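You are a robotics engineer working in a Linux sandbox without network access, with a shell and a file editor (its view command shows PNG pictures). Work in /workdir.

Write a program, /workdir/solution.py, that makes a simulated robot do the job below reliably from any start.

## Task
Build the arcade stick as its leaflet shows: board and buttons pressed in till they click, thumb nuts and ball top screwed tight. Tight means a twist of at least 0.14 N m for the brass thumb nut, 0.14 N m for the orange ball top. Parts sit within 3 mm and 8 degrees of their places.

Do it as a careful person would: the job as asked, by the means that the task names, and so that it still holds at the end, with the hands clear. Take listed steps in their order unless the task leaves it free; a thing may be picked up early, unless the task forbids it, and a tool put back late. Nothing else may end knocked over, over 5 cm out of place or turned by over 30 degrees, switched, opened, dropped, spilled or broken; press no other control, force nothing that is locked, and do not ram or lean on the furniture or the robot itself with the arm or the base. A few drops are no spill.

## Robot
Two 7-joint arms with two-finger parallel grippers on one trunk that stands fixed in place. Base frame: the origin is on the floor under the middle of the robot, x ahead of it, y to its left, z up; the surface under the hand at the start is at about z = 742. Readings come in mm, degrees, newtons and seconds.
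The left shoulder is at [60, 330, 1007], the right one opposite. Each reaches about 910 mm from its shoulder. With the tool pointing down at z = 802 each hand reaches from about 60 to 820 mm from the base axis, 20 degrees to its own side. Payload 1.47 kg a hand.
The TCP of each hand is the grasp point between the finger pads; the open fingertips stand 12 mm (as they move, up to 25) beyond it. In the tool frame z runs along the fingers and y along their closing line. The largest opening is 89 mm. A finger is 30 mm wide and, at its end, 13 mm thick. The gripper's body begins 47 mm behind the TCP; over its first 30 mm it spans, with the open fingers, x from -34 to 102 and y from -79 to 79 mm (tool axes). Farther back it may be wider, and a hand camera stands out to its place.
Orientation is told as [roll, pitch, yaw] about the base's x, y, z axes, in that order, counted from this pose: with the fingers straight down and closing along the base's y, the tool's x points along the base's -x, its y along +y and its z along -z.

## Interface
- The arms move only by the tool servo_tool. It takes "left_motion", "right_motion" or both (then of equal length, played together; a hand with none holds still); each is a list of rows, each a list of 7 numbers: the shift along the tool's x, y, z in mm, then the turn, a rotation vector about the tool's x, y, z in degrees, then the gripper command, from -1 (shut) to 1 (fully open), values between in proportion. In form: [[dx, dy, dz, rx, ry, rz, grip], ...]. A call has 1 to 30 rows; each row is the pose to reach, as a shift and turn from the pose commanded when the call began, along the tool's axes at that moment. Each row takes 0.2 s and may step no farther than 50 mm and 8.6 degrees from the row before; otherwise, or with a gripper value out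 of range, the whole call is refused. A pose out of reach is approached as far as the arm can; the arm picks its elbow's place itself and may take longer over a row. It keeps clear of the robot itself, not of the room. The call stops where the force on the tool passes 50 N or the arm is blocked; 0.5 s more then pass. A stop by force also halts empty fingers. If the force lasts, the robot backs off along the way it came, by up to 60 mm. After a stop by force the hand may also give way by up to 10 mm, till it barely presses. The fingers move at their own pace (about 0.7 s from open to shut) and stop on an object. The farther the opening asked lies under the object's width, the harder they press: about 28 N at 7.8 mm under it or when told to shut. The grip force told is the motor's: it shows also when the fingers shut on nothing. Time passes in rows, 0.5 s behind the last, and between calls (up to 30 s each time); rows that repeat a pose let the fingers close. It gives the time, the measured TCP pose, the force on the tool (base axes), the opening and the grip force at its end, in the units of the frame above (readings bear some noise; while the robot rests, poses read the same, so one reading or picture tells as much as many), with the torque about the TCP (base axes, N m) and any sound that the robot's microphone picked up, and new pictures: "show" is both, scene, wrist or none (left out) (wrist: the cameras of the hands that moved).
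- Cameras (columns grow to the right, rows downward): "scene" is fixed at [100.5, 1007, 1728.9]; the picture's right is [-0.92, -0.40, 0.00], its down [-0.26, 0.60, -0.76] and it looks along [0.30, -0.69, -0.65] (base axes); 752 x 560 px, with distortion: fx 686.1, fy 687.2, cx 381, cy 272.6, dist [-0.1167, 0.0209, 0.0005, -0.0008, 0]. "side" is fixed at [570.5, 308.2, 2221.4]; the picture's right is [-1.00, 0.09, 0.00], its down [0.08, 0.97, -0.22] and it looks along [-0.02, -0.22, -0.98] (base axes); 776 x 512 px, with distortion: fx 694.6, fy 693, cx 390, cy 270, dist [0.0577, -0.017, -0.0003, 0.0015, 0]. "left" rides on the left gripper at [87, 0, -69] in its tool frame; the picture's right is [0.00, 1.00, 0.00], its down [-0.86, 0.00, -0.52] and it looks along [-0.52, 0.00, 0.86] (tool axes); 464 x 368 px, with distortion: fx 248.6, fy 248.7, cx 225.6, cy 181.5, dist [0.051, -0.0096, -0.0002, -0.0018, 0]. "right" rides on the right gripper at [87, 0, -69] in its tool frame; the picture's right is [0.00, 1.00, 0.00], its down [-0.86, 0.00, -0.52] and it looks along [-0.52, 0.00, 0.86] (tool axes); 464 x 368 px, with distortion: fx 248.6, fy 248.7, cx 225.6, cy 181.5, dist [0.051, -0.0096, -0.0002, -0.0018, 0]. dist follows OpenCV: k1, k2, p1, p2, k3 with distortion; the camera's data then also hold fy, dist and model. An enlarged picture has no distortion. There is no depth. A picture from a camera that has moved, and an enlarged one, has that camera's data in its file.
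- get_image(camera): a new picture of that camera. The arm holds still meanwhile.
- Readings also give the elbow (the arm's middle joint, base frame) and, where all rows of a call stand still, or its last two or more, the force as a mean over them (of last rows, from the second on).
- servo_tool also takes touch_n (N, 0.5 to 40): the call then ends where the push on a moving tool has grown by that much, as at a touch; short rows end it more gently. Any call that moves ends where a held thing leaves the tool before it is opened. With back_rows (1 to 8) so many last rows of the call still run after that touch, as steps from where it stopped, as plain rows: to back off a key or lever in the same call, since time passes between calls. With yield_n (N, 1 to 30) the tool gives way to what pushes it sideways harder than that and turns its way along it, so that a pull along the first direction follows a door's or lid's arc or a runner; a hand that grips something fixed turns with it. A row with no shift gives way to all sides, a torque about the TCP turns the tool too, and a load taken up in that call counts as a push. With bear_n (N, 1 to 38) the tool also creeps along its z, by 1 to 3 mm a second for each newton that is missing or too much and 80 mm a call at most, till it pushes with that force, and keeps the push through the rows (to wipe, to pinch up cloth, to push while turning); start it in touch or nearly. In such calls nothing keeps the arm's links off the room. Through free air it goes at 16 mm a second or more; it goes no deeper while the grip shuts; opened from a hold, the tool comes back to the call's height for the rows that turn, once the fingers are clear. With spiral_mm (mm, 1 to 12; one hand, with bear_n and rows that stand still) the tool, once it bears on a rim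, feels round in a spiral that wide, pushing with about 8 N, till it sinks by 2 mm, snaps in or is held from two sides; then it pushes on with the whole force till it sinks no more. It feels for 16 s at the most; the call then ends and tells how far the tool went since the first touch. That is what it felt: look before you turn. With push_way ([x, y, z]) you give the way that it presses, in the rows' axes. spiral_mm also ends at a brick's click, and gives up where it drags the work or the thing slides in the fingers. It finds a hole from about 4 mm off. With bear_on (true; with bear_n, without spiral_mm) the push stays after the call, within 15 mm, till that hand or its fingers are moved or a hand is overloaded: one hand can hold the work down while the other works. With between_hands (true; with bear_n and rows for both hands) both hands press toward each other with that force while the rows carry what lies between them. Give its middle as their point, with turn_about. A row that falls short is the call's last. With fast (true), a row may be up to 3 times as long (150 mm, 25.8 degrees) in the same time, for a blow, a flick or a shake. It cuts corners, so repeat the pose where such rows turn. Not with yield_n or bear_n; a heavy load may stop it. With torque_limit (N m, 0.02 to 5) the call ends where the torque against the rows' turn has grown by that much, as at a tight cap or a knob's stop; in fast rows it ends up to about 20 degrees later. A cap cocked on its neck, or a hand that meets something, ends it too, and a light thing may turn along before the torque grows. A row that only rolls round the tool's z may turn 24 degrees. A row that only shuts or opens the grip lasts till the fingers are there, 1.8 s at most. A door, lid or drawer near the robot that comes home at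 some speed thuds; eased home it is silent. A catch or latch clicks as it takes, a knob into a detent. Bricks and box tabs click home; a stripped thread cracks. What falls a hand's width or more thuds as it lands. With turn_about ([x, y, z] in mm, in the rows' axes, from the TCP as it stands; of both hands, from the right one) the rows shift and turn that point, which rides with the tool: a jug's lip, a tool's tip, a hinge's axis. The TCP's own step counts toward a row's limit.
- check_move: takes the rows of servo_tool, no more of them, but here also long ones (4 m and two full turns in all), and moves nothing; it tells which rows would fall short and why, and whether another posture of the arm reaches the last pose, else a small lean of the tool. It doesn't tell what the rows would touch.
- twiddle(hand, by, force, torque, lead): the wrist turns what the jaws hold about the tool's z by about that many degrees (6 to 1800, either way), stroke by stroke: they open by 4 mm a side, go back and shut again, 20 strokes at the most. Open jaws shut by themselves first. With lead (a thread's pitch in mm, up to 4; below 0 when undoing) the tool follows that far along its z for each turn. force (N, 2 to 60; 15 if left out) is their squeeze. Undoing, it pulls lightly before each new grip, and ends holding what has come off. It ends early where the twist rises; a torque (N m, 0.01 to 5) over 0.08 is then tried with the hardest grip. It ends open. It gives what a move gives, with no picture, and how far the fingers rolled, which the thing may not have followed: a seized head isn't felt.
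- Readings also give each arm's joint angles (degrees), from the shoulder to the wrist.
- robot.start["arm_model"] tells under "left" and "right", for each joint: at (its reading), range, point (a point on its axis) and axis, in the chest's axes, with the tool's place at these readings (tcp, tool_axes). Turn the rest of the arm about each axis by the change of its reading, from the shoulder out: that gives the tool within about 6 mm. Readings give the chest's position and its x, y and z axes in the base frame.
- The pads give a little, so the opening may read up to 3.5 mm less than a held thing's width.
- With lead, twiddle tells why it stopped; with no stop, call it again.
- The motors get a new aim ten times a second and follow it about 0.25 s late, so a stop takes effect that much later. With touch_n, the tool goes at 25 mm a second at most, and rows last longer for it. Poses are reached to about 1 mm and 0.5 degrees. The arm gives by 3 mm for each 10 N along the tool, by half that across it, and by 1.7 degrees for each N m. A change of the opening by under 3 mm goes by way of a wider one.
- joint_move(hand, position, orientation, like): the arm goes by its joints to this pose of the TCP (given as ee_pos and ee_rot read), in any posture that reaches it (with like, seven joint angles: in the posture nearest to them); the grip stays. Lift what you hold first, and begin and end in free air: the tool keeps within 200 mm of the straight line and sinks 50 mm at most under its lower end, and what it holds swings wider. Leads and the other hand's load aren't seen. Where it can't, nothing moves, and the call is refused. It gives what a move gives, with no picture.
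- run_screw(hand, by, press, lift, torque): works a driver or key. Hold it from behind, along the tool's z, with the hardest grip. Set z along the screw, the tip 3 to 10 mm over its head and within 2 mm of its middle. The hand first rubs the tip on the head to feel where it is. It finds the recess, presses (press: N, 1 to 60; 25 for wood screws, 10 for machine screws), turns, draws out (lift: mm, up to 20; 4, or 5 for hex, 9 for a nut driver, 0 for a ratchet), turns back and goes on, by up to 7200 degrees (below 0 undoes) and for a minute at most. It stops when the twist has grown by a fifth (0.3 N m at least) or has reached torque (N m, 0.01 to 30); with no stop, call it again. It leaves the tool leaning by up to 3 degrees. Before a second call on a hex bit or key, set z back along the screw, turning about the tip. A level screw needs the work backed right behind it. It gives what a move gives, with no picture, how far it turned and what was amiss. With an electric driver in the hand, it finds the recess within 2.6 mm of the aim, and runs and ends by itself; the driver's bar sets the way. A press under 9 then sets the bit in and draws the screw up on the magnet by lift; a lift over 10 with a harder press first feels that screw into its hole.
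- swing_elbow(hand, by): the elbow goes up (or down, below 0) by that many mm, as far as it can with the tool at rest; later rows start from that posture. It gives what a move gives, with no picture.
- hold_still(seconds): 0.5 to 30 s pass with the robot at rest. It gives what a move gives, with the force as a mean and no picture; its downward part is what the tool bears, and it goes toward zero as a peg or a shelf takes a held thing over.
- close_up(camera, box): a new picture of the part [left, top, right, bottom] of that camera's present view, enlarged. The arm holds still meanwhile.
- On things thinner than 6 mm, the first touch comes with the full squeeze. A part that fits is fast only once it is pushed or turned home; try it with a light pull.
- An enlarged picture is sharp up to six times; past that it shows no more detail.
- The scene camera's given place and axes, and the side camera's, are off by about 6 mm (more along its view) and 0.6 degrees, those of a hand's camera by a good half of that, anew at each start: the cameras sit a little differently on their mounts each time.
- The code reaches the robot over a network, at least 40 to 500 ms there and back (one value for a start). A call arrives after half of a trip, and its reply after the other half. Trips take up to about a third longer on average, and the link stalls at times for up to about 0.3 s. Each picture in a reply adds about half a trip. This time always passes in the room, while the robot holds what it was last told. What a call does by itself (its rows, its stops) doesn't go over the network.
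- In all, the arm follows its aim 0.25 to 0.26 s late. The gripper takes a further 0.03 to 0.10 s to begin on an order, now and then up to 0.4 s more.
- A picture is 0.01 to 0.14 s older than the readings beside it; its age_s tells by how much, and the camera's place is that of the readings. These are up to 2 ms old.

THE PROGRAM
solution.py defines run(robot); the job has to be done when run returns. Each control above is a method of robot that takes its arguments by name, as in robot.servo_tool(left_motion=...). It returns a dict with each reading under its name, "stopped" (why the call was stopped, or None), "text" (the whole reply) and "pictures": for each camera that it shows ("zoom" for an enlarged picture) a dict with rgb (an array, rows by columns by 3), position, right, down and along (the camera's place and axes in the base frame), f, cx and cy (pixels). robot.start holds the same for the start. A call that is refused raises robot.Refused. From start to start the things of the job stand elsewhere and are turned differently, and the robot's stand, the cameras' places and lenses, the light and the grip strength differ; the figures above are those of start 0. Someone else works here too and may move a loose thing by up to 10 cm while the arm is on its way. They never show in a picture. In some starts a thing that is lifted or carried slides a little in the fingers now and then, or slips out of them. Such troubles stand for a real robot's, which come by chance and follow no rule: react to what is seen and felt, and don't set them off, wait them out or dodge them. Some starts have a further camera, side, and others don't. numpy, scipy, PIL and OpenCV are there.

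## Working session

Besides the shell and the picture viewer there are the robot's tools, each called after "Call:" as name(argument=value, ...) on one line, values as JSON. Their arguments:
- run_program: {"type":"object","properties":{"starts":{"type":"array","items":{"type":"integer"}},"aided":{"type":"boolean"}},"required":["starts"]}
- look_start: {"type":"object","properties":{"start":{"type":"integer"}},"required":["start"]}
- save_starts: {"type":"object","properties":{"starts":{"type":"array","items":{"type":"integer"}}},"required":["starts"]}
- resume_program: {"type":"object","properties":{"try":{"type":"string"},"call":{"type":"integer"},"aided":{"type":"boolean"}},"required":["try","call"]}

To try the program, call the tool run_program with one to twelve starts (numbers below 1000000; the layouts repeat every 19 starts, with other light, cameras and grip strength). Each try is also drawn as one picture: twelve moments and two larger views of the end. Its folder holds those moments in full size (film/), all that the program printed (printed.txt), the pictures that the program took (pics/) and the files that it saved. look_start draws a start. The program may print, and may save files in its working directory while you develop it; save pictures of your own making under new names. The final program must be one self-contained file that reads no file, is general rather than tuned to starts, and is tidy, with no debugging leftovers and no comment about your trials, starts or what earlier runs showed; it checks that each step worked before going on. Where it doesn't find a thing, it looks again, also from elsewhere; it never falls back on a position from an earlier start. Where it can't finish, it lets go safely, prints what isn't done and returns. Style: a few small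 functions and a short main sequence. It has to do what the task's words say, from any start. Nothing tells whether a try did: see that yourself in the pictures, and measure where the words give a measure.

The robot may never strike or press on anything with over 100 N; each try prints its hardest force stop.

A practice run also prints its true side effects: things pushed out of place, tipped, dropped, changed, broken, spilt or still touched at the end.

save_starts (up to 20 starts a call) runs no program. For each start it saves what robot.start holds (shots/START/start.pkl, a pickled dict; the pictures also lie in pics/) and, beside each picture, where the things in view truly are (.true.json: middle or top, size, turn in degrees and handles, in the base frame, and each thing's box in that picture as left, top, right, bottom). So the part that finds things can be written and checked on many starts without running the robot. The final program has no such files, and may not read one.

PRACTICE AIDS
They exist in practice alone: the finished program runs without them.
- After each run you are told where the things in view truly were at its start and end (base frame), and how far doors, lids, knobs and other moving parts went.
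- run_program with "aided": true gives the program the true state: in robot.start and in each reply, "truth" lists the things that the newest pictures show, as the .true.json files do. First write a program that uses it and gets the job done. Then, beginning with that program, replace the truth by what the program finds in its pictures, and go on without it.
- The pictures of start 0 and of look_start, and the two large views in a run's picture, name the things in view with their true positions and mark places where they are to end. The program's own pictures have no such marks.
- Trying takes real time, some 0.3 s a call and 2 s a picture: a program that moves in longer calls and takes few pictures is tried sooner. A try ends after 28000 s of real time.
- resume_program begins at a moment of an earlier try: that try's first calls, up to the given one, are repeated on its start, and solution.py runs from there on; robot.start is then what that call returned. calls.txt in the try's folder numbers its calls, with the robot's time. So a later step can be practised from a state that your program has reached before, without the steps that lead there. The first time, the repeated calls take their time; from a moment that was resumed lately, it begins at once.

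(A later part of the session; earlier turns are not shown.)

View /workdir/v/scene0.png

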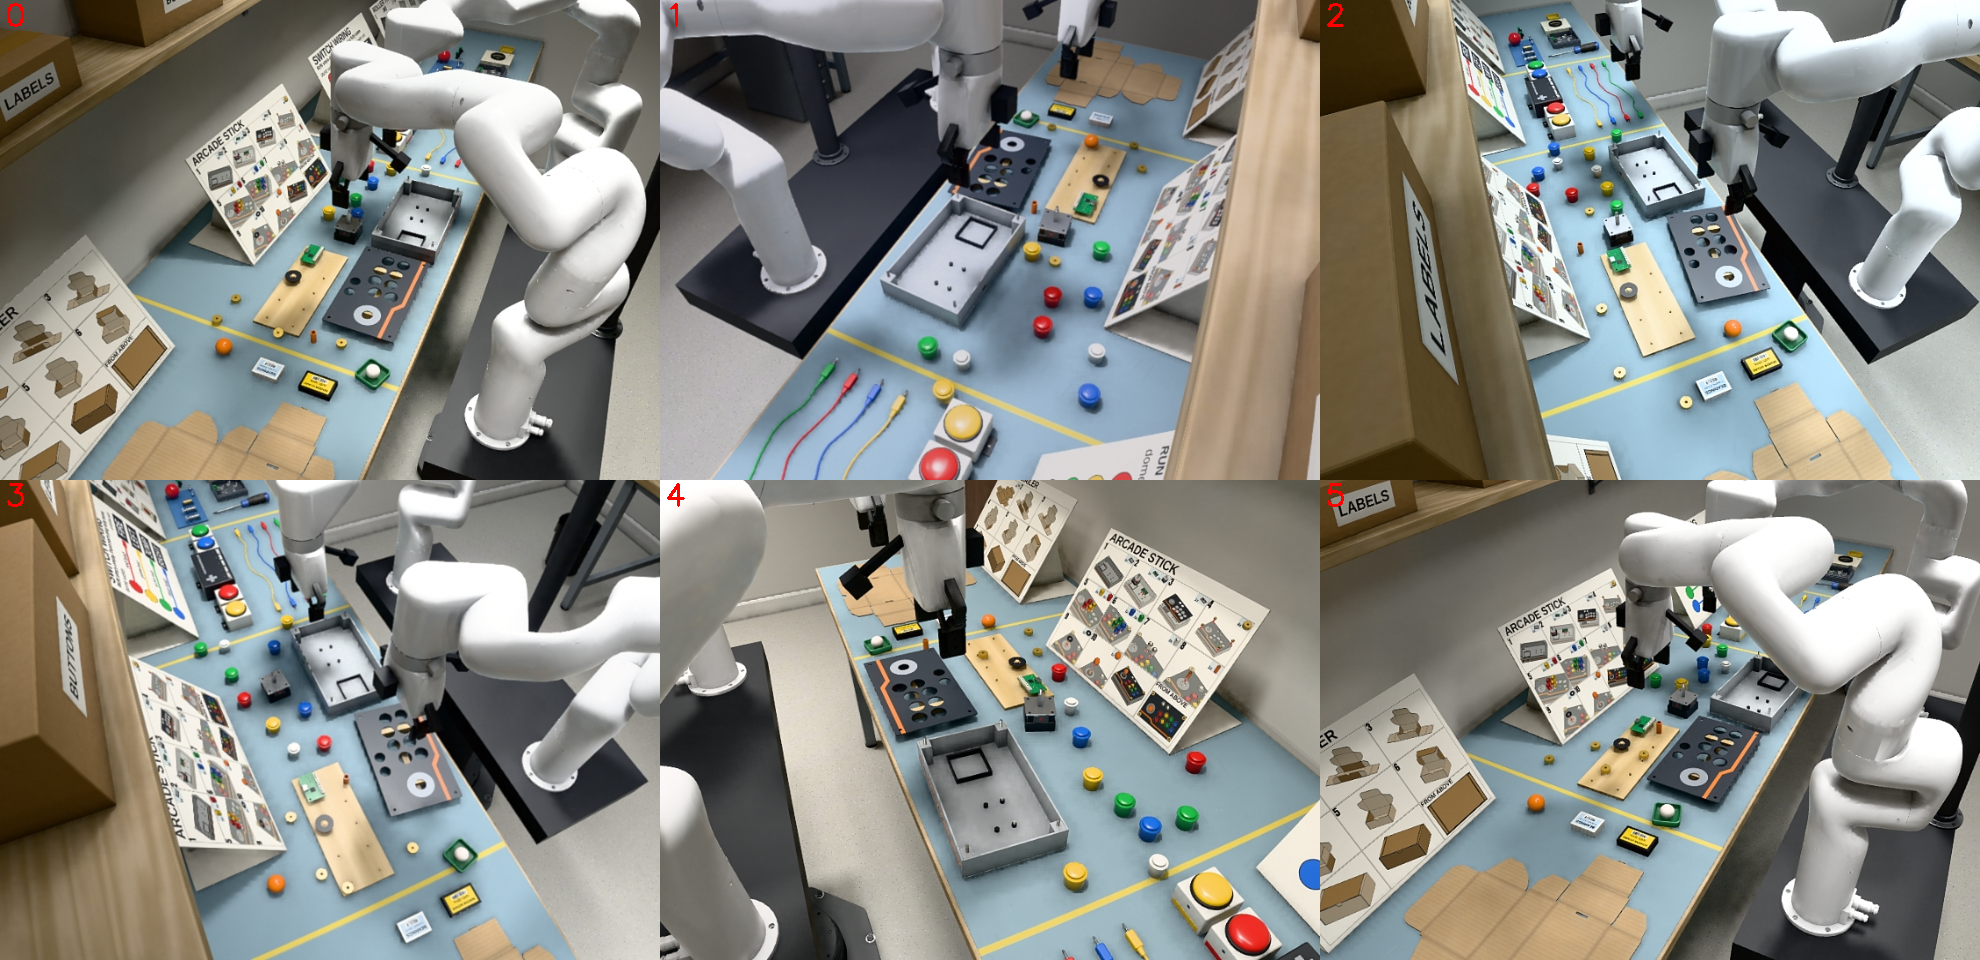

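View /workdir/v/side0.png

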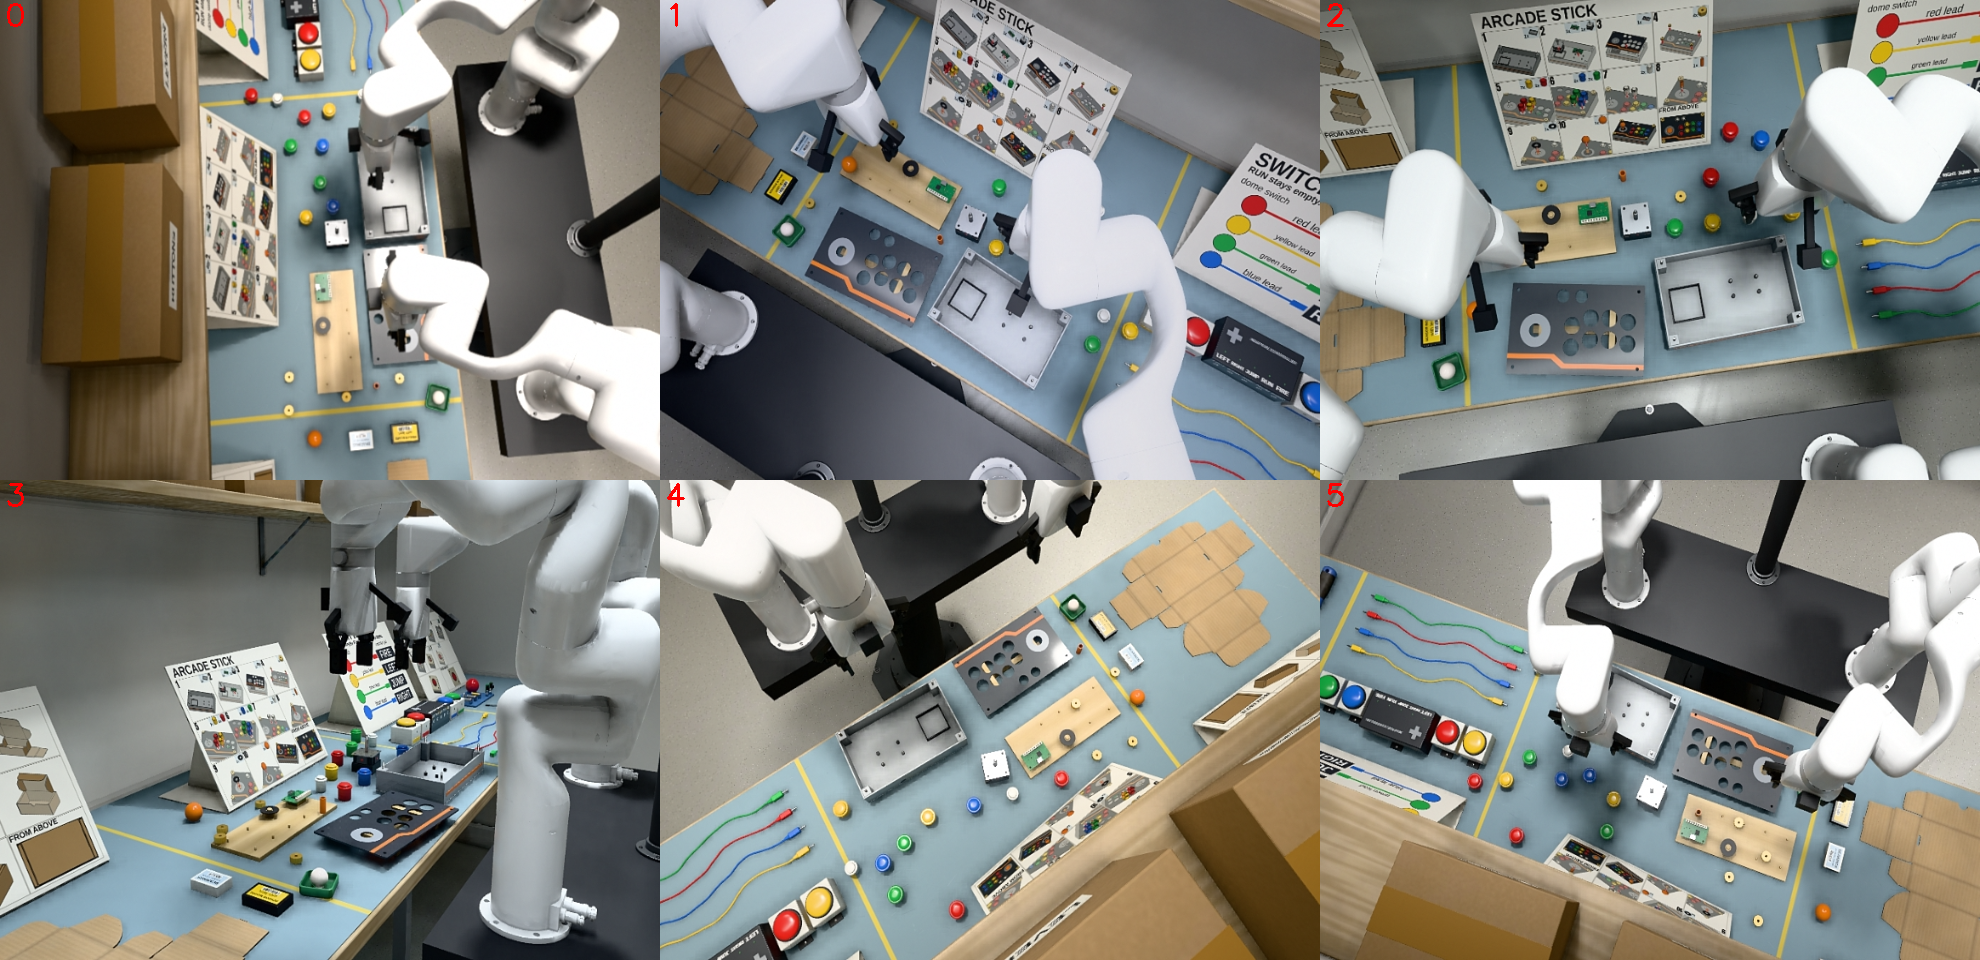

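```bash
cd /workdir; cat > layouts.py <<'E'
import json,glob,pickle
import numpy as np
def things(s):
    seen={}
    for c in ['side','scene','left','right']:
        try: t=json.load(open(f'shots/{s}/pics/000_{c}.true.json'))
        except: continue
        for th in t['things']:
            seen[(th['name'],tuple(th['centre']))]=th
    return [v for k,v in sorted(seen.items())]
if __name__=='__main__':
  for s in range(19):
    T=things(s)
    d=pickle.load(open(f'shots/{s}/start.pkl','rb'))
    o=f'{s:2d} '
    for n in ['arcade stick case','top panel','lever unit','green encoder board','orange shaft sleeve']:
        for t in T:
            if t['name']==n: o+=f"{n.split()[-1]} {t['centre'][0]:.0f},{t['centre'][1]:.0f},{t['centre'][2]:.0f} y{t['yaw']:.0f} t{t['tilt']} | "
    print(o,len(T),[ (t['name'],t['tilt']) for t in T if t['tilt']], d['left_ee_pos'],d['right_ee_pos'],d['left_ee_rot'],d['right_ee_rot'],d['chest position'])
E
python3 layouts.py
```

```text
 0 case 375,-163,775 y-90 t0 | panel 380,115,763 y-90 t0 | unit 523,-57,783 y-90 t0 | board 567,62,766 y-90 t0 | sleeve 458,290,757 y15 t0 |  16 [('brass thumb nut', 19)] [434.7, 158.7, 1065.8] [443.2, -134.2, 1028.1] [0.0, 0.0, 0.0] [0.0, 0.0, 0.0] [0.0, -0.0, 1007.1]
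 1 case 342,-184,775 y-94 t0 | panel 305,109,763 y-85 t0 | unit 483,-36,783 y-85 t0 | board 517,62,766 y-90 t0 | sleeve 422,10,757 y-39 t0 |  16 [] [442.8, 134.5, 1042.5] [406.9, -220.4, 1050.7] [0.0, 0.0, 0.0] [0.0, 0.0, 0.0] [-0.1, 0.2, 1007.0]
 2 case 384,-181,775 y-88 t0 | panel 358,116,763 y-99 t0 | unit 539,-21,783 y-90 t0 | board 567,62,766 y-90 t0 | sleeve 635,-6,757 y22 t0 |  16 [] [421.4, 191.8, 1036.9] [435.3, -230.5, 1062.7] [0.0, 0.0, 0.0] [0.0, 0.0, 0.0] [0.1, 0.0, 1007.0]
 3 case 376,-121,775 y-91 t0 | panel 348,173,763 y-98 t0 | unit 546,-116,783 y4 t0 | board 567,162,766 y-90 t0 | sleeve 494,177,765 y-83 t0 |  16 [] [412.8, 209.7, 1039.5] [443.9, -131.4, 996.5] [0.0, 0.0, 0.0] [0.0, 0.0, 0.0] [-0.1, -0.1, 1006.9]
 4 case 465,-231,775 y-94 t0 | panel 449,94,763 y-90 t0 | unit 635,-82,783 y-112 t0 | board 667,12,766 y-90 t0 | sleeve 518,253,757 y149 t0 |  16 [] [422.4, 188.9, 1066.1] [417.1, -200.7, 1064.9] [0.0, 0.0, 0.0] [0.0, 0.0, 0.0] [0.0, 0.2, 1007.0]
 5 case 363,-236,775 y85 t0 | panel 382,64,763 y-90 t0 | unit 518,-98,783 y-6 t0 | board 562,24,766 y-89 t0 | sleeve 522,21,765 y65 t0 |  16 [] [456.9, 188.3, 1028.4] [497.9, -233.9, 993.7] [0.0, 0.0, 0.1] [0.0, 0.0, 0.0] [-0.0, 0.0, 1006.9]
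 6 case 424,-134,775 y-93 t0 | panel 419,203,763 y-85 t0 | unit 664,-39,783 y-85 t0 | board 617,112,766 y-90 t0 | sleeve 621,244,765 y177 t0 |  16 [] [437.8, 239.4, 1028.2] [436.4, -154.3, 1012.0] [0.0, 0.0, 0.0] [0.0, 0.0, 0.1] [0.0, 0.0, 1007.0]
 7 case 375,-125,775 y-87 t0 | panel 385,194,763 y-90 t0 | unit 518,22,783 y104 t0 | board 567,112,766 y-90 t0 | sleeve 714,293,757 y-4 t0 |  16 [] [478.7, 236.7, 1003.4] [459.9, -169.6, 994.3] [0.0, -0.1, 0.1] [0.0, 0.0, 0.0] [-0.0, 0.0, 1006.8]
 8 case 407,-296,775 y-89 t0 | panel 421,9,763 y-88 t0 | unit 592,-121,783 y-86 t0 | board 617,-38,766 y-90 t0 | sleeve 629,260,757 y127 t0 |  16 [] [386.0, 66.0, 1059.7] [374.2, -272.2, 1086.4] [0.0, 0.0, 0.0] [0.0, 0.0, 0.0] [-0.0, 0.1, 1007.0]
 9 case 422,-324,775 y-86 t0 | panel 404,-36,763 y-86 t0 | unit 697,-446,783 y-92 t0 | board 615,-35,766 y-89 t0 | sleeve 736,132,757 y59 t0 |  16 [('red arcade button', 1)] [452.0, 99.3, 997.1] [384.0, -258.4, 1060.6] [0.0, 0.0, 0.0] [0.0, 0.0, 0.0] [-0.1, 0.0, 1007.1]
10 case 323,-187,775 y-92 t0 | panel 309,119,763 y-92 t0 | unit 459,-81,783 y177 t0 | board 543,35,766 y-91 t0 | sleeve 426,57,757 y-7 t0 |  16 [('brass thumb nut', 46)] [493.2, 204.3, 992.2] [429.0, -248.7, 1030.3] [0.0, 0.0, 0.1] [0.0, 0.0, 0.0] [-0.0, -0.3, 1007.1]
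11 case 320,-284,775 y-93 t0 | panel 299,7,763 y-95 t0 | unit 467,-126,783 y-7 t0 | board 517,-38,766 y-90 t0 | sleeve 564,-134,757 y118 t0 |  16 [('brass thumb nut', 90)] [443.4, 132.7, 1001.3] [414.7, -205.2, 1023.7] [0.0, 0.0, 0.0] [0.0, 0.0, 0.0] [-0.0, -0.1, 1007.0]
12 case 322,-209,775 y81 t0 | panel 324,187,763 y-83 t0 | unit 475,20,783 y40 t0 | board 515,127,766 y-90 t0 | sleeve 359,381,757 y-78 t0 |  16 [] [455.1, 181.9, 994.9] [424.4, -184.4, 1073.9] [0.0, 0.0, 0.1] [0.0, 0.0, 0.0] [0.1, 0.3, 1006.9]
13 case 332,-62,775 y90 t0 | panel 309,225,763 y-97 t0 | unit 477,50,783 y-85 t0 | board 517,162,766 y-90 t0 | sleeve 573,279,757 y-60 t0 |  16 [('brass thumb nut', 90)] [377.7, 267.7, 1092.8] [460.0, -50.9, 1001.8] [0.0, 0.0, 0.0] [0.0, 0.0, 0.0] [0.1, -0.0, 1007.0]
14 case 317,-189,775 y97 t0 | panel 288,152,763 y-90 t0 | unit 499,-21,783 y-85 t0 | board 517,62,766 y-90 t0 | sleeve 661,241,757 y-161 t0 |  16 [] [436.6, 153.5, 1012.5] [434.6, -159.4, 1012.0] [0.0, 0.0, 0.0] [0.0, 0.0, 0.0] [-0.0, 0.1, 1007.1]
15 case 310,-205,775 y-92 t0 | panel 312,145,763 y-98 t0 | unit 651,286,783 y-175 t0 | board 517,62,766 y-90 t0 | sleeve 578,265,757 y24 t0 |  16 [] [438.4, 148.0, 1052.1] [400.5, -231.9, 1065.5] [0.0, 0.0, 0.0] [0.0, 0.0, 0.0] [0.0, 0.2, 1007.0]
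16 case 367,-131,775 y-94 t0 | panel 340,171,763 y-90 t0 | unit 602,26,783 y13 t0 | board 567,112,766 y-90 t0 | sleeve 554,395,757 y-172 t0 |  16 [] [404.4, 225.2, 1035.0] [437.1, -153.0, 1061.4] [0.0, 0.0, 0.0] [0.0, -0.1, 0.0] [-0.1, -0.0, 1007.2]
17 case 364,-220,775 y-89 t0 | panel 354,68,763 y-97 t0 | unit 514,-134,783 y139 t0 | board 567,12,766 y-90 t0 | sleeve 671,191,757 y-68 t0 |  16 [] [444.7, 128.3, 1058.9] [412.2, -210.8, 1025.0] [0.0, 0.0, 0.0] [0.0, 0.0, 0.0] [0.1, 0.1, 1007.0]
18 case 419,-71,775 y-94 t0 | panel 432,221,763 y-91 t0 | unit 568,60,783 y-88 t0 | board 617,162,766 y-90 t0 | sleeve 701,151,757 y43 t0 |  16 [] [411.5, 212.4, 1035.9] [513.9, -107.3, 990.6] [0.0, 0.0, 0.1] [0.0, 0.0, 0.0] [0.0, 0.0, 1007.0]
```

```bash
cd /workdir; cat > lib0.py <<'E'
import numpy as np, cv2, pickle
from scipy.spatial.transform import Rotation as Rot
R0=np.diag([-1.,1.,-1.])
def ori(yaw=0,pitch=0,roll=0):
    return Rot.from_euler('xyz',[roll,pitch,yaw],degrees=True).as_matrix()@R0
class Arm:
    def __init__(s,robot,name):
        s.r=robot; s.n=name; s.last=robot.start; s.grip=1.0; s.sync()
    def pos(s): return np.array(s.last[s.n+'_ee_pos'],float)
    def rot(s):
        r,p,y=s.last[s.n+'_ee_rot']; return ori(y,p,r)
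    def sync(s): s.p=s.pos(); s.R=s.rot()
    def move(s,p=None,R=None,grip=None,step=45,astep=8,hold=0,**kw):
        p=s.p if p is None else np.array(p,float); R=s.R if R is None else R
        if grip is not None: s.grip=grip
        rv=Rot.from_matrix(s.R.T@R).as_rotvec(degrees=True)
        n=int(max(1,np.ceil(np.linalg.norm(p-s.p)/step),np.ceil(np.linalg.norm(rv)/astep)))
        P=[(s.p+(p-s.p)*k/n, s.R@Rot.from_rotvec(rv*k/n,degrees=True).as_matrix()) for k in range(1,n+1)]
        P+= [P[-1]]*hold
        for i in range(0,len(P),30):
            rows=[list(s.R.T@(q-s.p))+list(Rot.from_matrix(s.R.T@Q).as_rotvec(degrees=True))+[s.grip] for q,Q in P[i:i+30]]
            s.last=s.r.servo_tool(**{s.n+'_motion':[[float(v) for v in r] for r in rows]},**kw)
            s.p,s.R=P[i:i+30][-1]
            if s.last['stopped']:
                print('stopped',s.last['stopped']); s.sync(); break
        return s.last
E
cat > solution.py <<'E'
exec(open('/workdir/lib0.py').read())
def run(robot):
    L=Arm(robot,'left'); R=Arm(robot,'right')
    r=R.move([400,-350,1050]); print(r['text'])
    r=L.move([560,-20,1010],ori(0,-25)); print(r['text'])
    r=robot.get_image(camera='left'); print(r['text'])
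    r=robot.close_up(camera='left',box=[116,92,348,276]); print(r['text'])
    print({k:(v if k!='rgb' else v.shape) for k,v in r['pictures']['zoom'].items()})
    r=robot.close_up(camera='left',box=[150,100,250,200]); print(r['text'])
    print({k:(v if k!='rgb' else v.shape) for k,v in r['pictures']['zoom'].items()})
E
```

```text
(no output)
```

Call:
run_program(starts=[0])

```text
start 0: the program ran to its end; ended at 6 s after 5 calls; force stops 0; side effects: none; picture: runs/002_start0/film.png
truly, at the start (base frame, mm): arcade stick case middle [375.0, -163.0, 775.0], turned -90.0 degrees; lever unit middle [523.0, -57.0, 783.0], turned -90.0 degrees; top panel middle [380.0, 115.0, 763.0], turned -90.0 degrees; orange shaft sleeve middle [458.0, 290.0, 757.0], turned 15.0 degrees; black dust washer middle [575.0, 148.0, 763.0], turned 90.0 degrees; green encoder board middle [567.0, 62.0, 766.0], turned -90.0 degrees; brass thumb nut middle [665.0, 253.0, 748.0], turned 161.0 degrees; brass thumb nut middle [531.0, 306.0, 750.0], turned 68.0 degrees; brass thumb nut middle [400.0, 278.0, 748.0], turned -171.0 degrees; brass thumb nut middle [671.0, 324.0, 748.0], turned -62.0 degrees; red arcade button middle [718.0, -419.0, 759.0], turned 163.0 degrees; red arcade button middle [583.0, -352.0, 759.0], turned -109.0 degrees; yellow arcade button middle [598.0, -104.0, 759.0], turned 165.0 degrees; yellow arcade button middle [517.0, -363.0, 759.0], turned 47.0 degrees; green arcade button middle [555.0, -185.0, 759.0], turned 87.0 degrees; green arcade button middle [624.0, -281.0, 759.0], turned -156.0 degrees
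truly, at the end (base frame, mm): arcade stick case middle [375.0, -163.0, 775.0], turned -90.0 degrees; lever unit middle [523.0, -57.0, 783.0], turned -90.0 degrees; top panel middle [380.0, 115.0, 763.0], turned -90.0 degrees; orange shaft sleeve middle [458.0, 290.0, 757.0], turned 15.0 degrees; black dust washer middle [575.0, 148.0, 763.0], turned 90.0 degrees; green encoder board middle [567.0, 62.0, 766.0], turned -90.0 degrees; brass thumb nut middle [665.0, 253.0, 748.0], turned 161.0 degrees; brass thumb nut middle [531.0, 306.0, 750.0], turned 68.0 degrees; brass thumb nut middle [400.0, 278.0, 748.0], turned -171.0 degrees; brass thumb nut middle [671.0, 324.0, 748.0], turned -62.0 degrees; red arcade button middle [718.0, -419.0, 759.0], turned 163.0 degrees; red arcade button middle [583.0, -352.0, 759.0], turned -109.0 degrees; yellow arcade button middle [598.0, -104.0, 759.0], turned 165.0 degrees; yellow arcade button middle [517.0, -363.0, 759.0], turned 47.0 degrees; green arcade button middle [555.0, -185.0, 759.0], turned 87.0 degrees; green arcade button middle [624.0, -281.0, 759.0], turned -156.0 degrees
t: 1.9
left_ee_pos: [434.6, 158.4, 1065.8]
left_ee_rot: [0.0, 0.0, 0.0]
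left_force: [0.2, 0.2, -0.2]
left_ft_torque: [-0.01, -0.01, 0.03]
left_opening: 88.8
left_grip_force: 0.1
left_joint angles: [39.9, -13.4, -13.5, 114.4, -3.2, 78.7, -152.6]
left_elbow: [52.5, 350.5, 1302.8]
right_ee_pos: [399.9, -351.8, 1049.7]
right_ee_rot: [0.1, 0.0, 0.0]
right_force: [-0.9, 0.1, 0.3]
right_ft_torque: [0.0, 0.01, -0.01]
right_opening: 88.8
right_grip_force: 0.0
right_joint angles: [41.3, -34.3, -34.1, 128.3, -18.5, 81.6, -165.1]
right_elbow: [-16.7, -435.4, 1274.9]
right joints allow a turn about the tool's z of: [360.0, -70.0]
chest position: [0.0, -0.0, 1007.1]
chest axes: [[1.0, -0.0001, 0.0], [0.0001, 1.0, 0.0], [0.0, 0.0, 1.0]]
t: 4.1
left_ee_pos: [560.3, -21.4, 1009.5]
left_ee_rot: [0.2, -24.6, 0.0]
left_force: [-0.3, -0.6, -0.2]
left_ft_torque: [-0.01, -0.05, 0.0]
left_opening: 88.8
left_grip_force: 0.1
left_joint angles: [44.9, 12.6, -5.9, 101.4, -19.2, 48.4, -130.0]
left_elbow: [144.0, 253.0, 1281.3]
right_ee_pos: [399.8, -351.8, 1049.6]
right_ee_rot: [0.0, 0.0, 0.0]
right_force: [0.4, 0.9, 0.1]
right_ft_torque: [0.01, 0.01, -0.02]
right_opening: 88.8
right_grip_force: 0.1
right_joint angles: [41.3, -34.3, -34.0, 128.3, -18.6, 81.6, -165.1]
right_elbow: [-16.7, -435.4, 1274.9]
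left joints allow a turn about the tool's z of: [50.0, -350.0]
chest position: [0.0, -0.0, 1007.1]
chest axes: [[1.0, -0.0001, 0.0], [0.0001, 1.0, 0.0], [0.0, 0.0, 1.0]]
taken
2.02 times; it has an f, cx and cy of its own
{'position': array([ 452.3,  -21.1, 1037.6]), 'right': array([-0.e+00,  1.e+00,  7.e-04]), 'down': array([ 5.618e-01, -6.000e-04,  8.273e-01]), 'along': array([ 8.273e-01,  4.000e-04, -5.618e-01]), 'f': 502.3, 'cx': 218.9, 'cy': 181.8, 'age_s': 0.024, 'rgb': (374, 464, 3)}
3.76 times; it has an f, cx and cy of its own
{'position': array([ 452.3,  -21.1, 1037.7]), 'right': array([-1.e-04,  1.e+00,  7.e-04]), 'down': array([ 5.618e-01, -6.000e-04,  8.273e-01]), 'along': array([ 8.273e-01,  5.000e-04, -5.618e-01]), 'f': 934.1, 'cx': 327.3, 'cy': 304.2, 'age_s': 0.029, 'rgb': (374, 464, 3)}
```

```bash
cd /workdir; ls -R runs/002_start0 | head -40; cat runs/002_start0/calls.txt
```

```text
runs/002_start0:
calls.txt
film
film.png
pics
printed.txt
solution.py

runs/002_start0/film:
00_0s.png
01_0s.png
02_0s.png
03_5s.png
04_5s.png
05_5s.png
06_5s.png
07_5s.png
08_5s.png
09_6s.png
10_6s.png
11_6s.png

runs/002_start0/pics:
000_left.json
000_left.png
000_right.json
000_right.png
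000_scene.json
000_scene.png
000_side.json
000_side.png
003_left.json
003_left.png
004_zoom.json
004_zoom.png
006_zoom.json
006_zoom.png
1 1.9 s servo_tool
2 4.1 s servo_tool
3 4.5 s get_image
4 5.0 s close_up
5 5.6 s close_up
```

View /workdir/runs/002_start0/film.png

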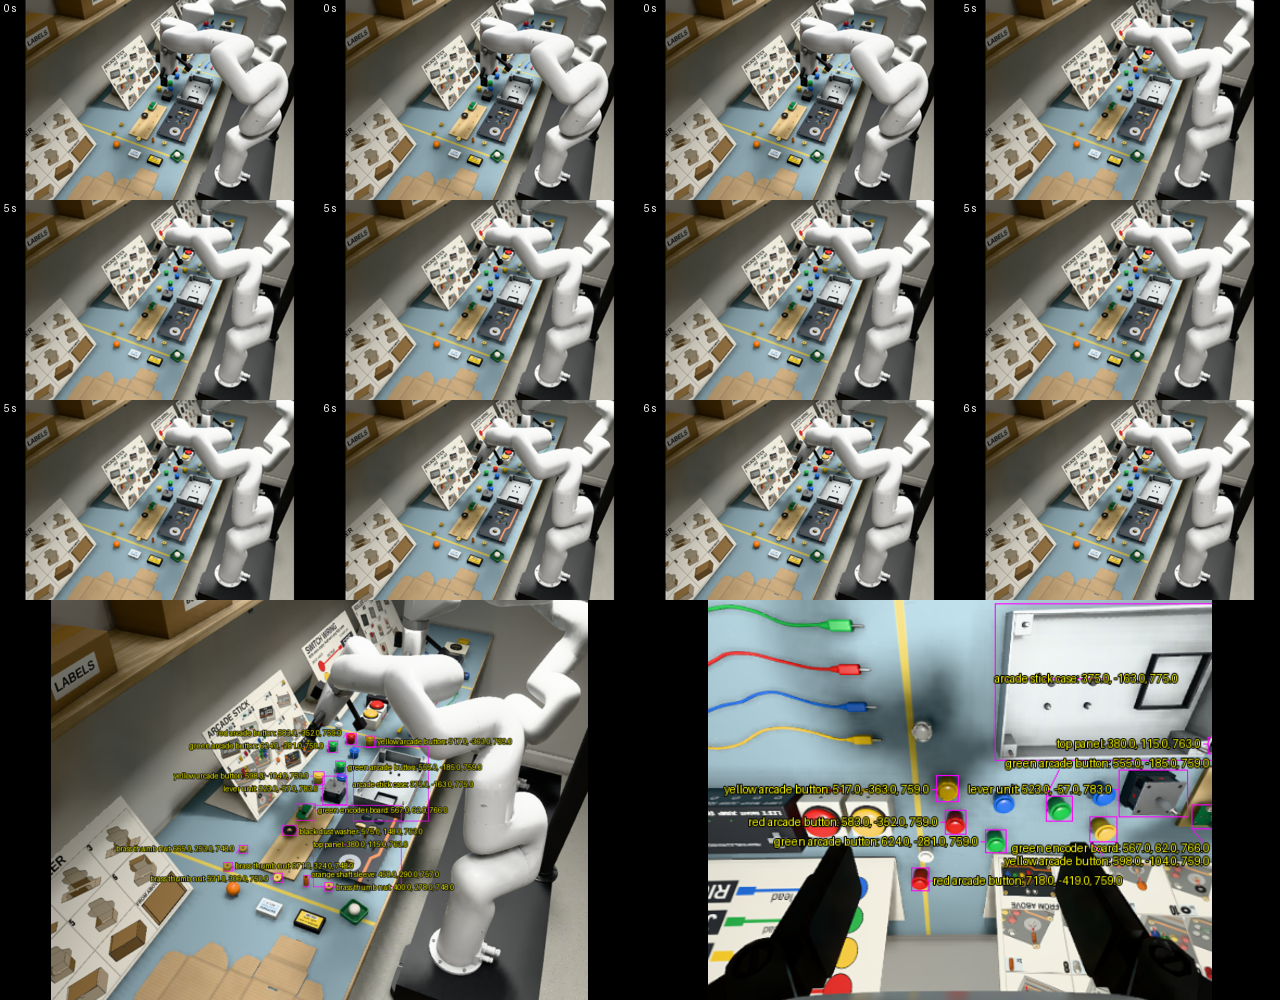

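```bash
cd /workdir; python3 -c "
import cv2,numpy as np
a=[cv2.imread('runs/002_start0/pics/'+n) for n in ['003_left.png','004_zoom.png','006_zoom.png']]
a=[cv2.resize(x[::-1,::-1],(650,520),interpolation=cv2.INTER_CUBIC) for x in a]
cv2.imwrite('v/a.png',np.hstack(a))"
```

```text
(no output)
```

View /workdir/v/a.png

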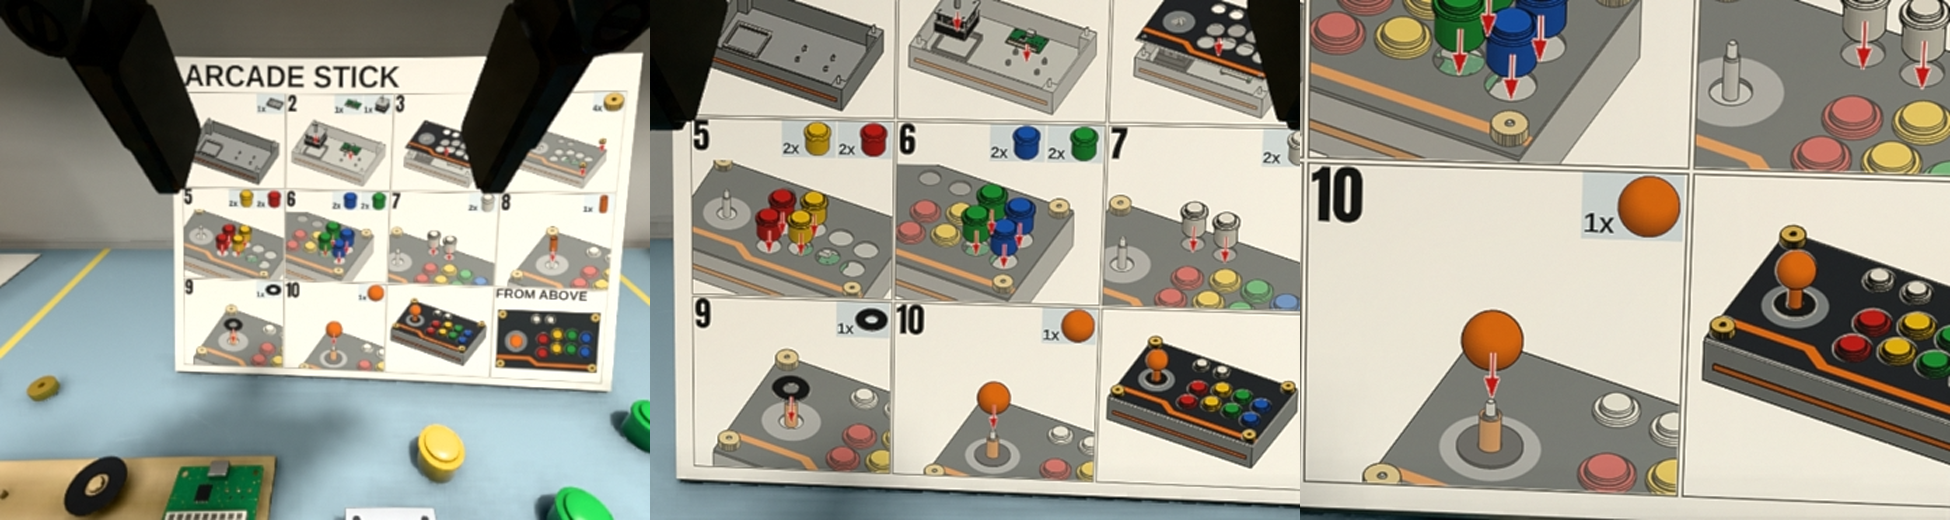

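```bash
cd /workdir; cat >> lib0.py <<'E'
def project(pic,P):
    P=np.atleast_2d(np.array(P,float))-pic['position']
    z=P@pic['along']; x=P@pic['right']/z; y=P@pic['down']/z
    if 'dist' in pic:
        k1,k2,p1,p2,k3=pic['dist']; r2=x*x+y*y; g=1+k1*r2+k2*r2**2+k3*r2**3
        x,y=x*g+2*p1*x*y+p2*(r2+2*x*x), y*g+p1*(r2+2*y*y)+2*p2*x*y
    return np.stack([pic['cx']+pic['f']*x,pic['cy']+pic.get('fy',pic['f'])*y],1)
CAMP=np.array([87.,0,-69]); CAMA=np.array([-0.5164,0,0.8564])
def view_pose(target,dist,yaw=0,pitch=0,roll=0):
    R=ori(yaw,pitch,roll)
    return np.array(target,float)-R@(CAMP+CAMA*dist),R
def zoom_at(robot,cam,pic,P,half,name=None):
    u,v=project(pic,P)[0]; d=np.linalg.norm(np.array(P)-pic['position'])
    h=max(half/d*pic['f'],31); w=h*464/374
    H,W=pic['rgb'].shape[:2]
    u=min(max(u,w),W-w); v=min(max(v,h),H-h)
    z=robot.close_up(camera=cam,box=[int(round(a)) for a in (u-w,v-h,u+w,v+h)])['pictures']['zoom']
    if name: save(name,z)
    return z
def save(name,z):
    cv2.imwrite(name+'.png',z['rgb'][:,:,::-1]); pickle.dump(z,open(name+'.pkl','wb'))
E
cat > solution.py <<'E'
exec(open('/workdir/lib0.py').read())
def run(robot):
    L=Arm(robot,'left'); R=Arm(robot,'right')
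    r=R.move([400,-400,1050])
    r=L.move([560,-20,1060],ori(0,-35)); 
    r=robot.get_image(camera='left'); save('full',r['pictures']['left'])
    r=L.move([560,-20,1070],ori(0,-45)); 
    r=robot.get_image(camera='left'); save('full2',r['pictures']['left'])
    for j,y in enumerate([70,-20,-110,-200]):
        L.move([580,y,1070],ori(0,-35))
        pic=robot.get_image(camera='left')['pictures']['left']; save(f'col{j}',pic)
        for i,v in enumerate([90,142,196]):
            save(f'leaf{i}{j}',robot.close_up(camera='left',box=[226-41,v-33,226+41,v+33])['pictures']['zoom'])
E
```

```text
(no output)
```

Call:
run_program(starts=[0])

```text
start 0: the program ran to its end; ended at 22 s after 25 calls; force stops 0; side effects: none; picture: runs/003_start0/film.png
truly, at the start (base frame, mm): arcade stick case middle [375.0, -163.0, 775.0], turned -90.0 degrees; lever unit middle [523.0, -57.0, 783.0], turned -90.0 degrees; top panel middle [380.0, 115.0, 763.0], turned -90.0 degrees; orange shaft sleeve middle [458.0, 290.0, 757.0], turned 15.0 degrees; black dust washer middle [575.0, 148.0, 763.0], turned 90.0 degrees; green encoder board middle [567.0, 62.0, 766.0], turned -90.0 degrees; brass thumb nut middle [665.0, 253.0, 748.0], turned 161.0 degrees; brass thumb nut middle [531.0, 306.0, 750.0], turned 68.0 degrees; brass thumb nut middle [400.0, 278.0, 748.0], turned -171.0 degrees; brass thumb nut middle [671.0, 324.0, 748.0], turned -62.0 degrees; red arcade button middle [718.0, -419.0, 759.0], turned 163.0 degrees; red arcade button middle [583.0, -352.0, 759.0], turned -109.0 degrees; yellow arcade button middle [598.0, -104.0, 759.0], turned 165.0 degrees; yellow arcade button middle [517.0, -363.0, 759.0], turned 47.0 degrees;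 green arcade button middle [555.0, -185.0, 759.0], turned 87.0 degrees; green arcade button middle [624.0, -281.0, 759.0], turned -156.0 degrees
truly, at the end (base frame, mm): arcade stick case middle [375.0, -163.0, 775.0], turned -90.0 degrees; lever unit middle [523.0, -57.0, 783.0], turned -90.0 degrees; top panel middle [380.0, 115.0, 763.0], turned -90.0 degrees; orange shaft sleeve middle [458.0, 290.0, 757.0], turned 15.0 degrees; black dust washer middle [575.0, 148.0, 763.0], turned 90.0 degrees; green encoder board middle [567.0, 62.0, 766.0], turned -90.0 degrees; brass thumb nut middle [665.0, 253.0, 748.0], turned 161.0 degrees; brass thumb nut middle [531.0, 306.0, 750.0], turned 68.0 degrees; brass thumb nut middle [400.0, 278.0, 748.0], turned -171.0 degrees; brass thumb nut middle [671.0, 324.0, 748.0], turned -62.0 degrees; red arcade button middle [718.0, -419.0, 759.0], turned 163.0 degrees; red arcade button middle [583.0, -352.0, 759.0], turned -109.0 degrees; yellow arcade button middle [598.0, -104.0, 759.0], turned 165.0 degrees; yellow arcade button middle [517.0, -363.0, 759.0], turned 47.0 degrees; green arcade button middle [555.0, -185.0, 759.0], turned 87.0 degrees; green arcade button middle [624.0, -281.0, 759.0], turned -156.0 degrees
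```

```bash
cd /workdir; ls runs/003_start0; cat > mont.py <<'E'
import cv2,numpy as np,sys,os
def mont(files,out,cols=4,flip=True,scale=1.0,label=True):
    a=[]
    for f in files:
        x=cv2.imread(f) if isinstance(f,str) else f
        if flip: x=x[::-1,::-1]
        x=cv2.resize(x,(int(464*scale),int(374*scale)),interpolation=cv2.INTER_CUBIC)
        if label and isinstance(f,str): cv2.putText(x,os.path.basename(f)[:-4],(3,14),0,.5,(255,0,255),1)
        a.append(x)
    while len(a)%cols: a.append(np.zeros_like(a[0]))
    cv2.imwrite(out,np.vstack([np.hstack(a[i:i+cols]) for i in range(0,len(a),cols)]))
if __name__=='__main__':
    mont(sys.argv[3:],'/workdir/v/a.png',int(sys.argv[1]),True,float(sys.argv[2]))
E
d=runs/003_start0; python3 mont.py 4 1 $d/col?.png $d/leaf2?.png $d/leaf1?.png $d/leaf0?.png
```

```text
calls.txt
col0.pkl
col0.png
col1.pkl
col1.png
col2.pkl
col2.png
col3.pkl
col3.png
film
film.png
full.pkl
full.png
full2.pkl
full2.png
leaf00.pkl
leaf00.png
leaf01.pkl
leaf01.png
leaf02.pkl
leaf02.png
leaf03.pkl
leaf03.png
leaf10.pkl
leaf10.png
leaf11.pkl
leaf11.png
leaf12.pkl
leaf12.png
leaf13.pkl
leaf13.png
leaf20.pkl
leaf20.png
leaf21.pkl
leaf21.png
leaf22.pkl
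leaf22.png
leaf23.pkl
leaf23.png
pics
printed.txt
solution.py
```

View /workdir/v/a.png

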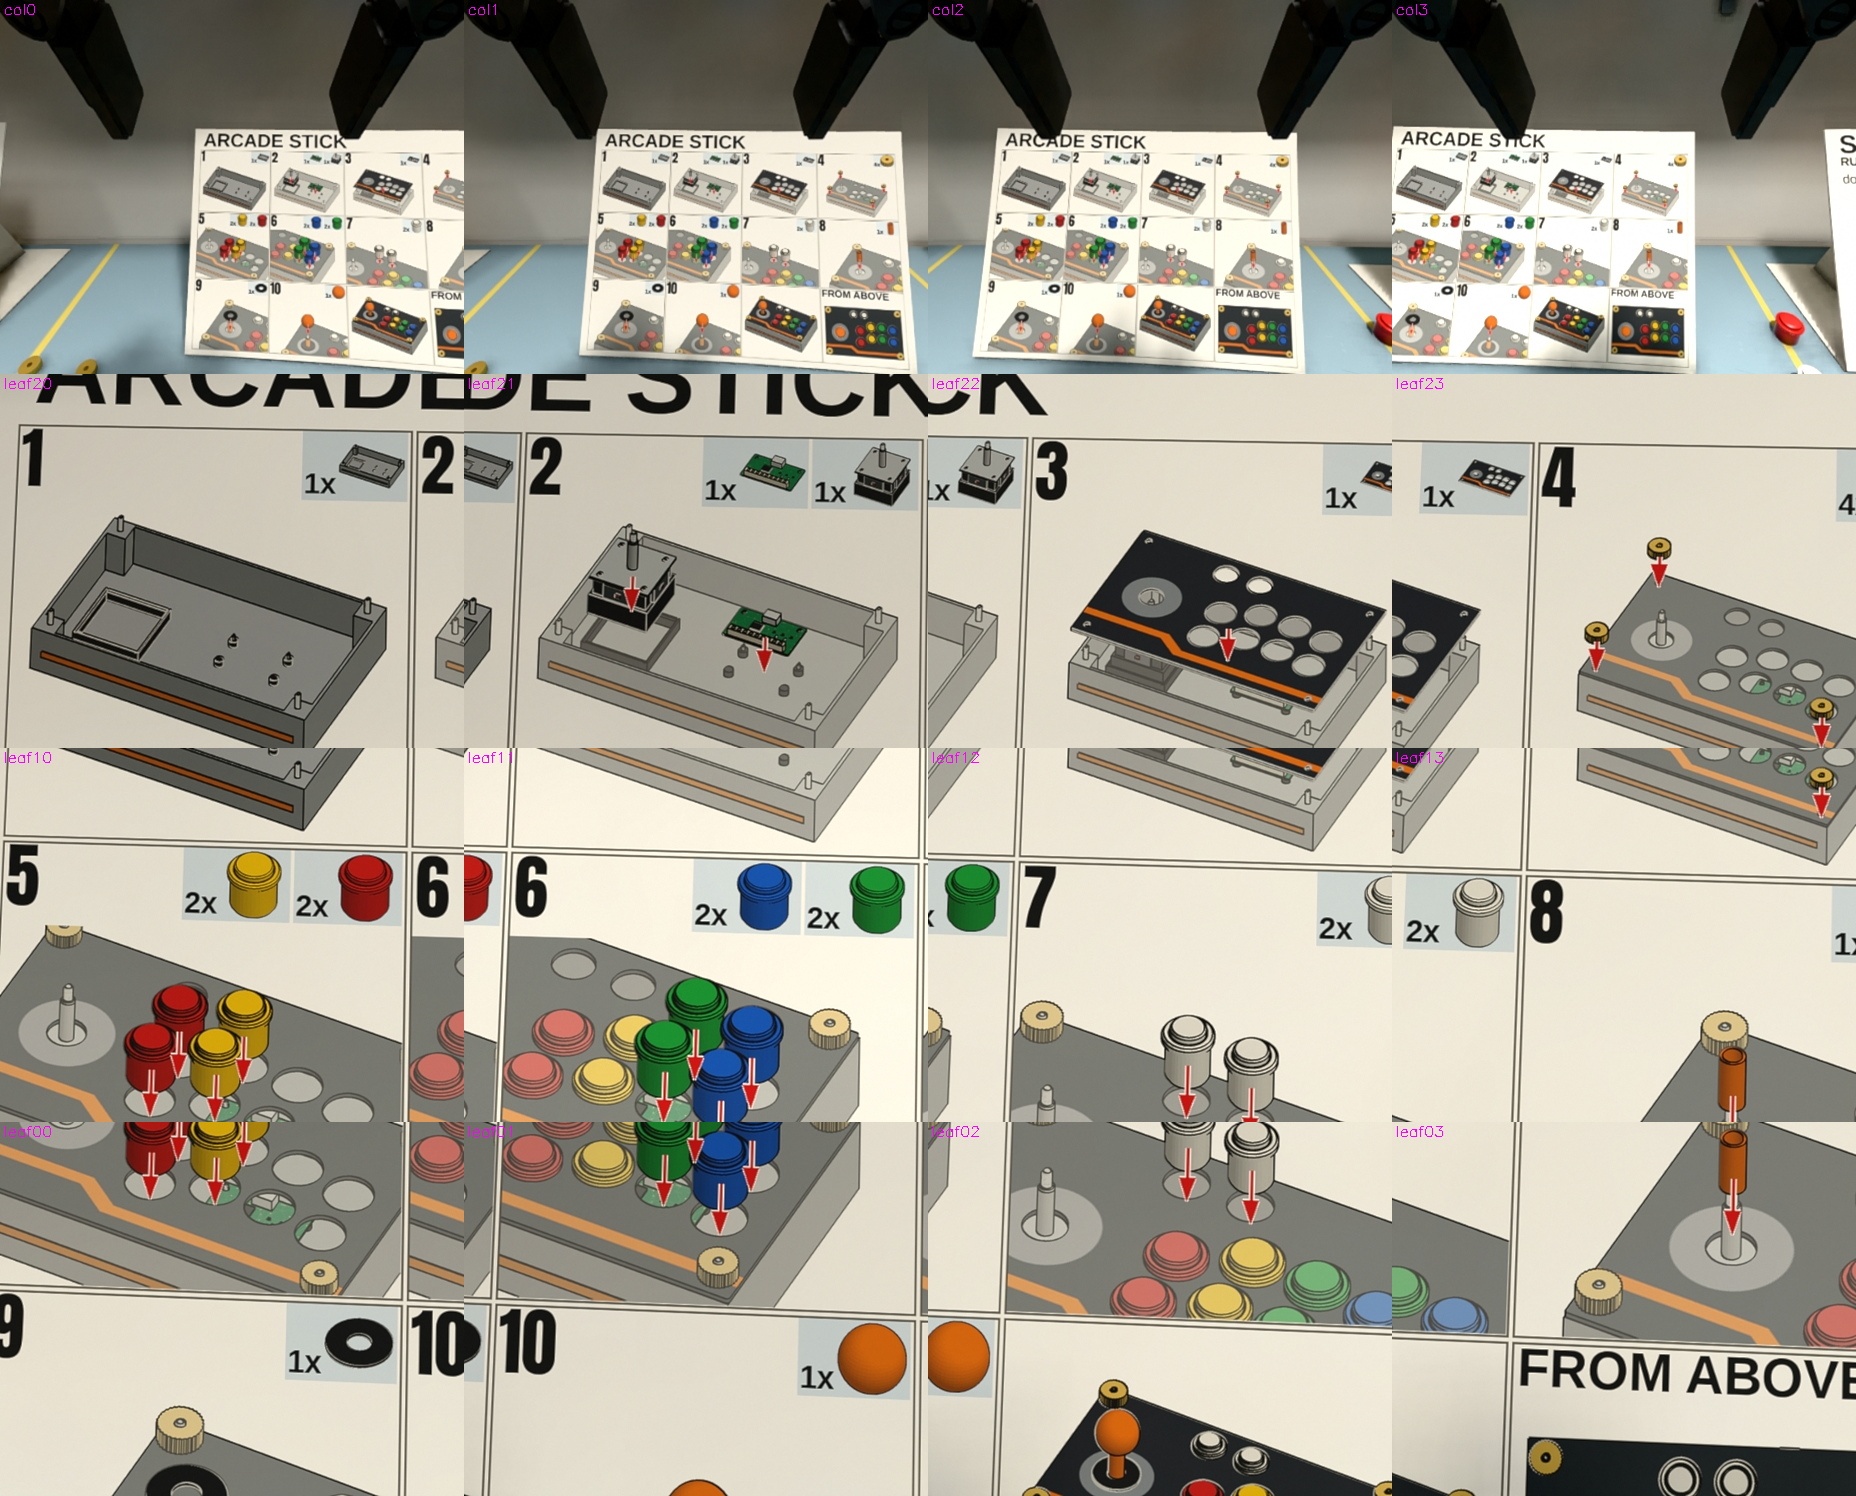

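```bash
cd /workdir; cat > solution.py <<'E'
exec(open('/workdir/lib0.py').read())
def run(robot):
    L=Arm(robot,'left'); R=Arm(robot,'right')
    r=R.move([400,-400,1050])
    def shot(A,name,P,half,dist=220,yaw=0,pitch=0,roll=0):
        p,Q=view_pose(P,dist,yaw,pitch,roll); print(name,p.round())
        A.move(p,Q,hold=1)
        pic=robot.get_image(camera=A.n)['pictures'][A.n]
        zoom_at(robot,A.n,pic,P,half,name)
    shot(L,'a_board',[567,62,766],32,pitch=25)
    shot(L,'b_board',[567,62,760],32,dist=260,pitch=-30)
    shot(L,'c_washer',[575,148,760],28,dist=260,pitch=-30)
    shot(L,'d_lever',[523,-57,783],55,dist=280,pitch=-30)
    shot(L,'e_lever',[523,-57,800],45,dist=280,pitch=25)
    shot(L,'f_button',[598,-104,759],28,dist=260,pitch=-20)
    shot(L,'g_nut',[665,253,748],20,dist=200,pitch=-15)
    shot(L,'h_nut',[531,306,750],20,dist=200,pitch=0)
    shot(L,'i_sleeve',[458,290,757],22,dist=200,pitch=0)
    shot(L,'j_ball',[610,385,759],30,dist=220,pitch=-20)
    shot(L,'k_panel',[380,115,763],120,dist=300,pitch=25)
    shot(L,'l_panel',[380,115,763],80,dist=300,pitch=-25)
    L.move([400,300,1050],ori())
    shot(R,'m_case',[375,-163,775],120,dist=300,pitch=25)
    shot(R,'n_case',[375,-215,750],40,dist=250,pitch=0)
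    shot(R,'o_case',[375,-85,750],45,dist=250,pitch=0)
    shot(R,'p_case',[443,-281,795],25,dist=220,pitch=-15)
E
```

```text
(no output)
```

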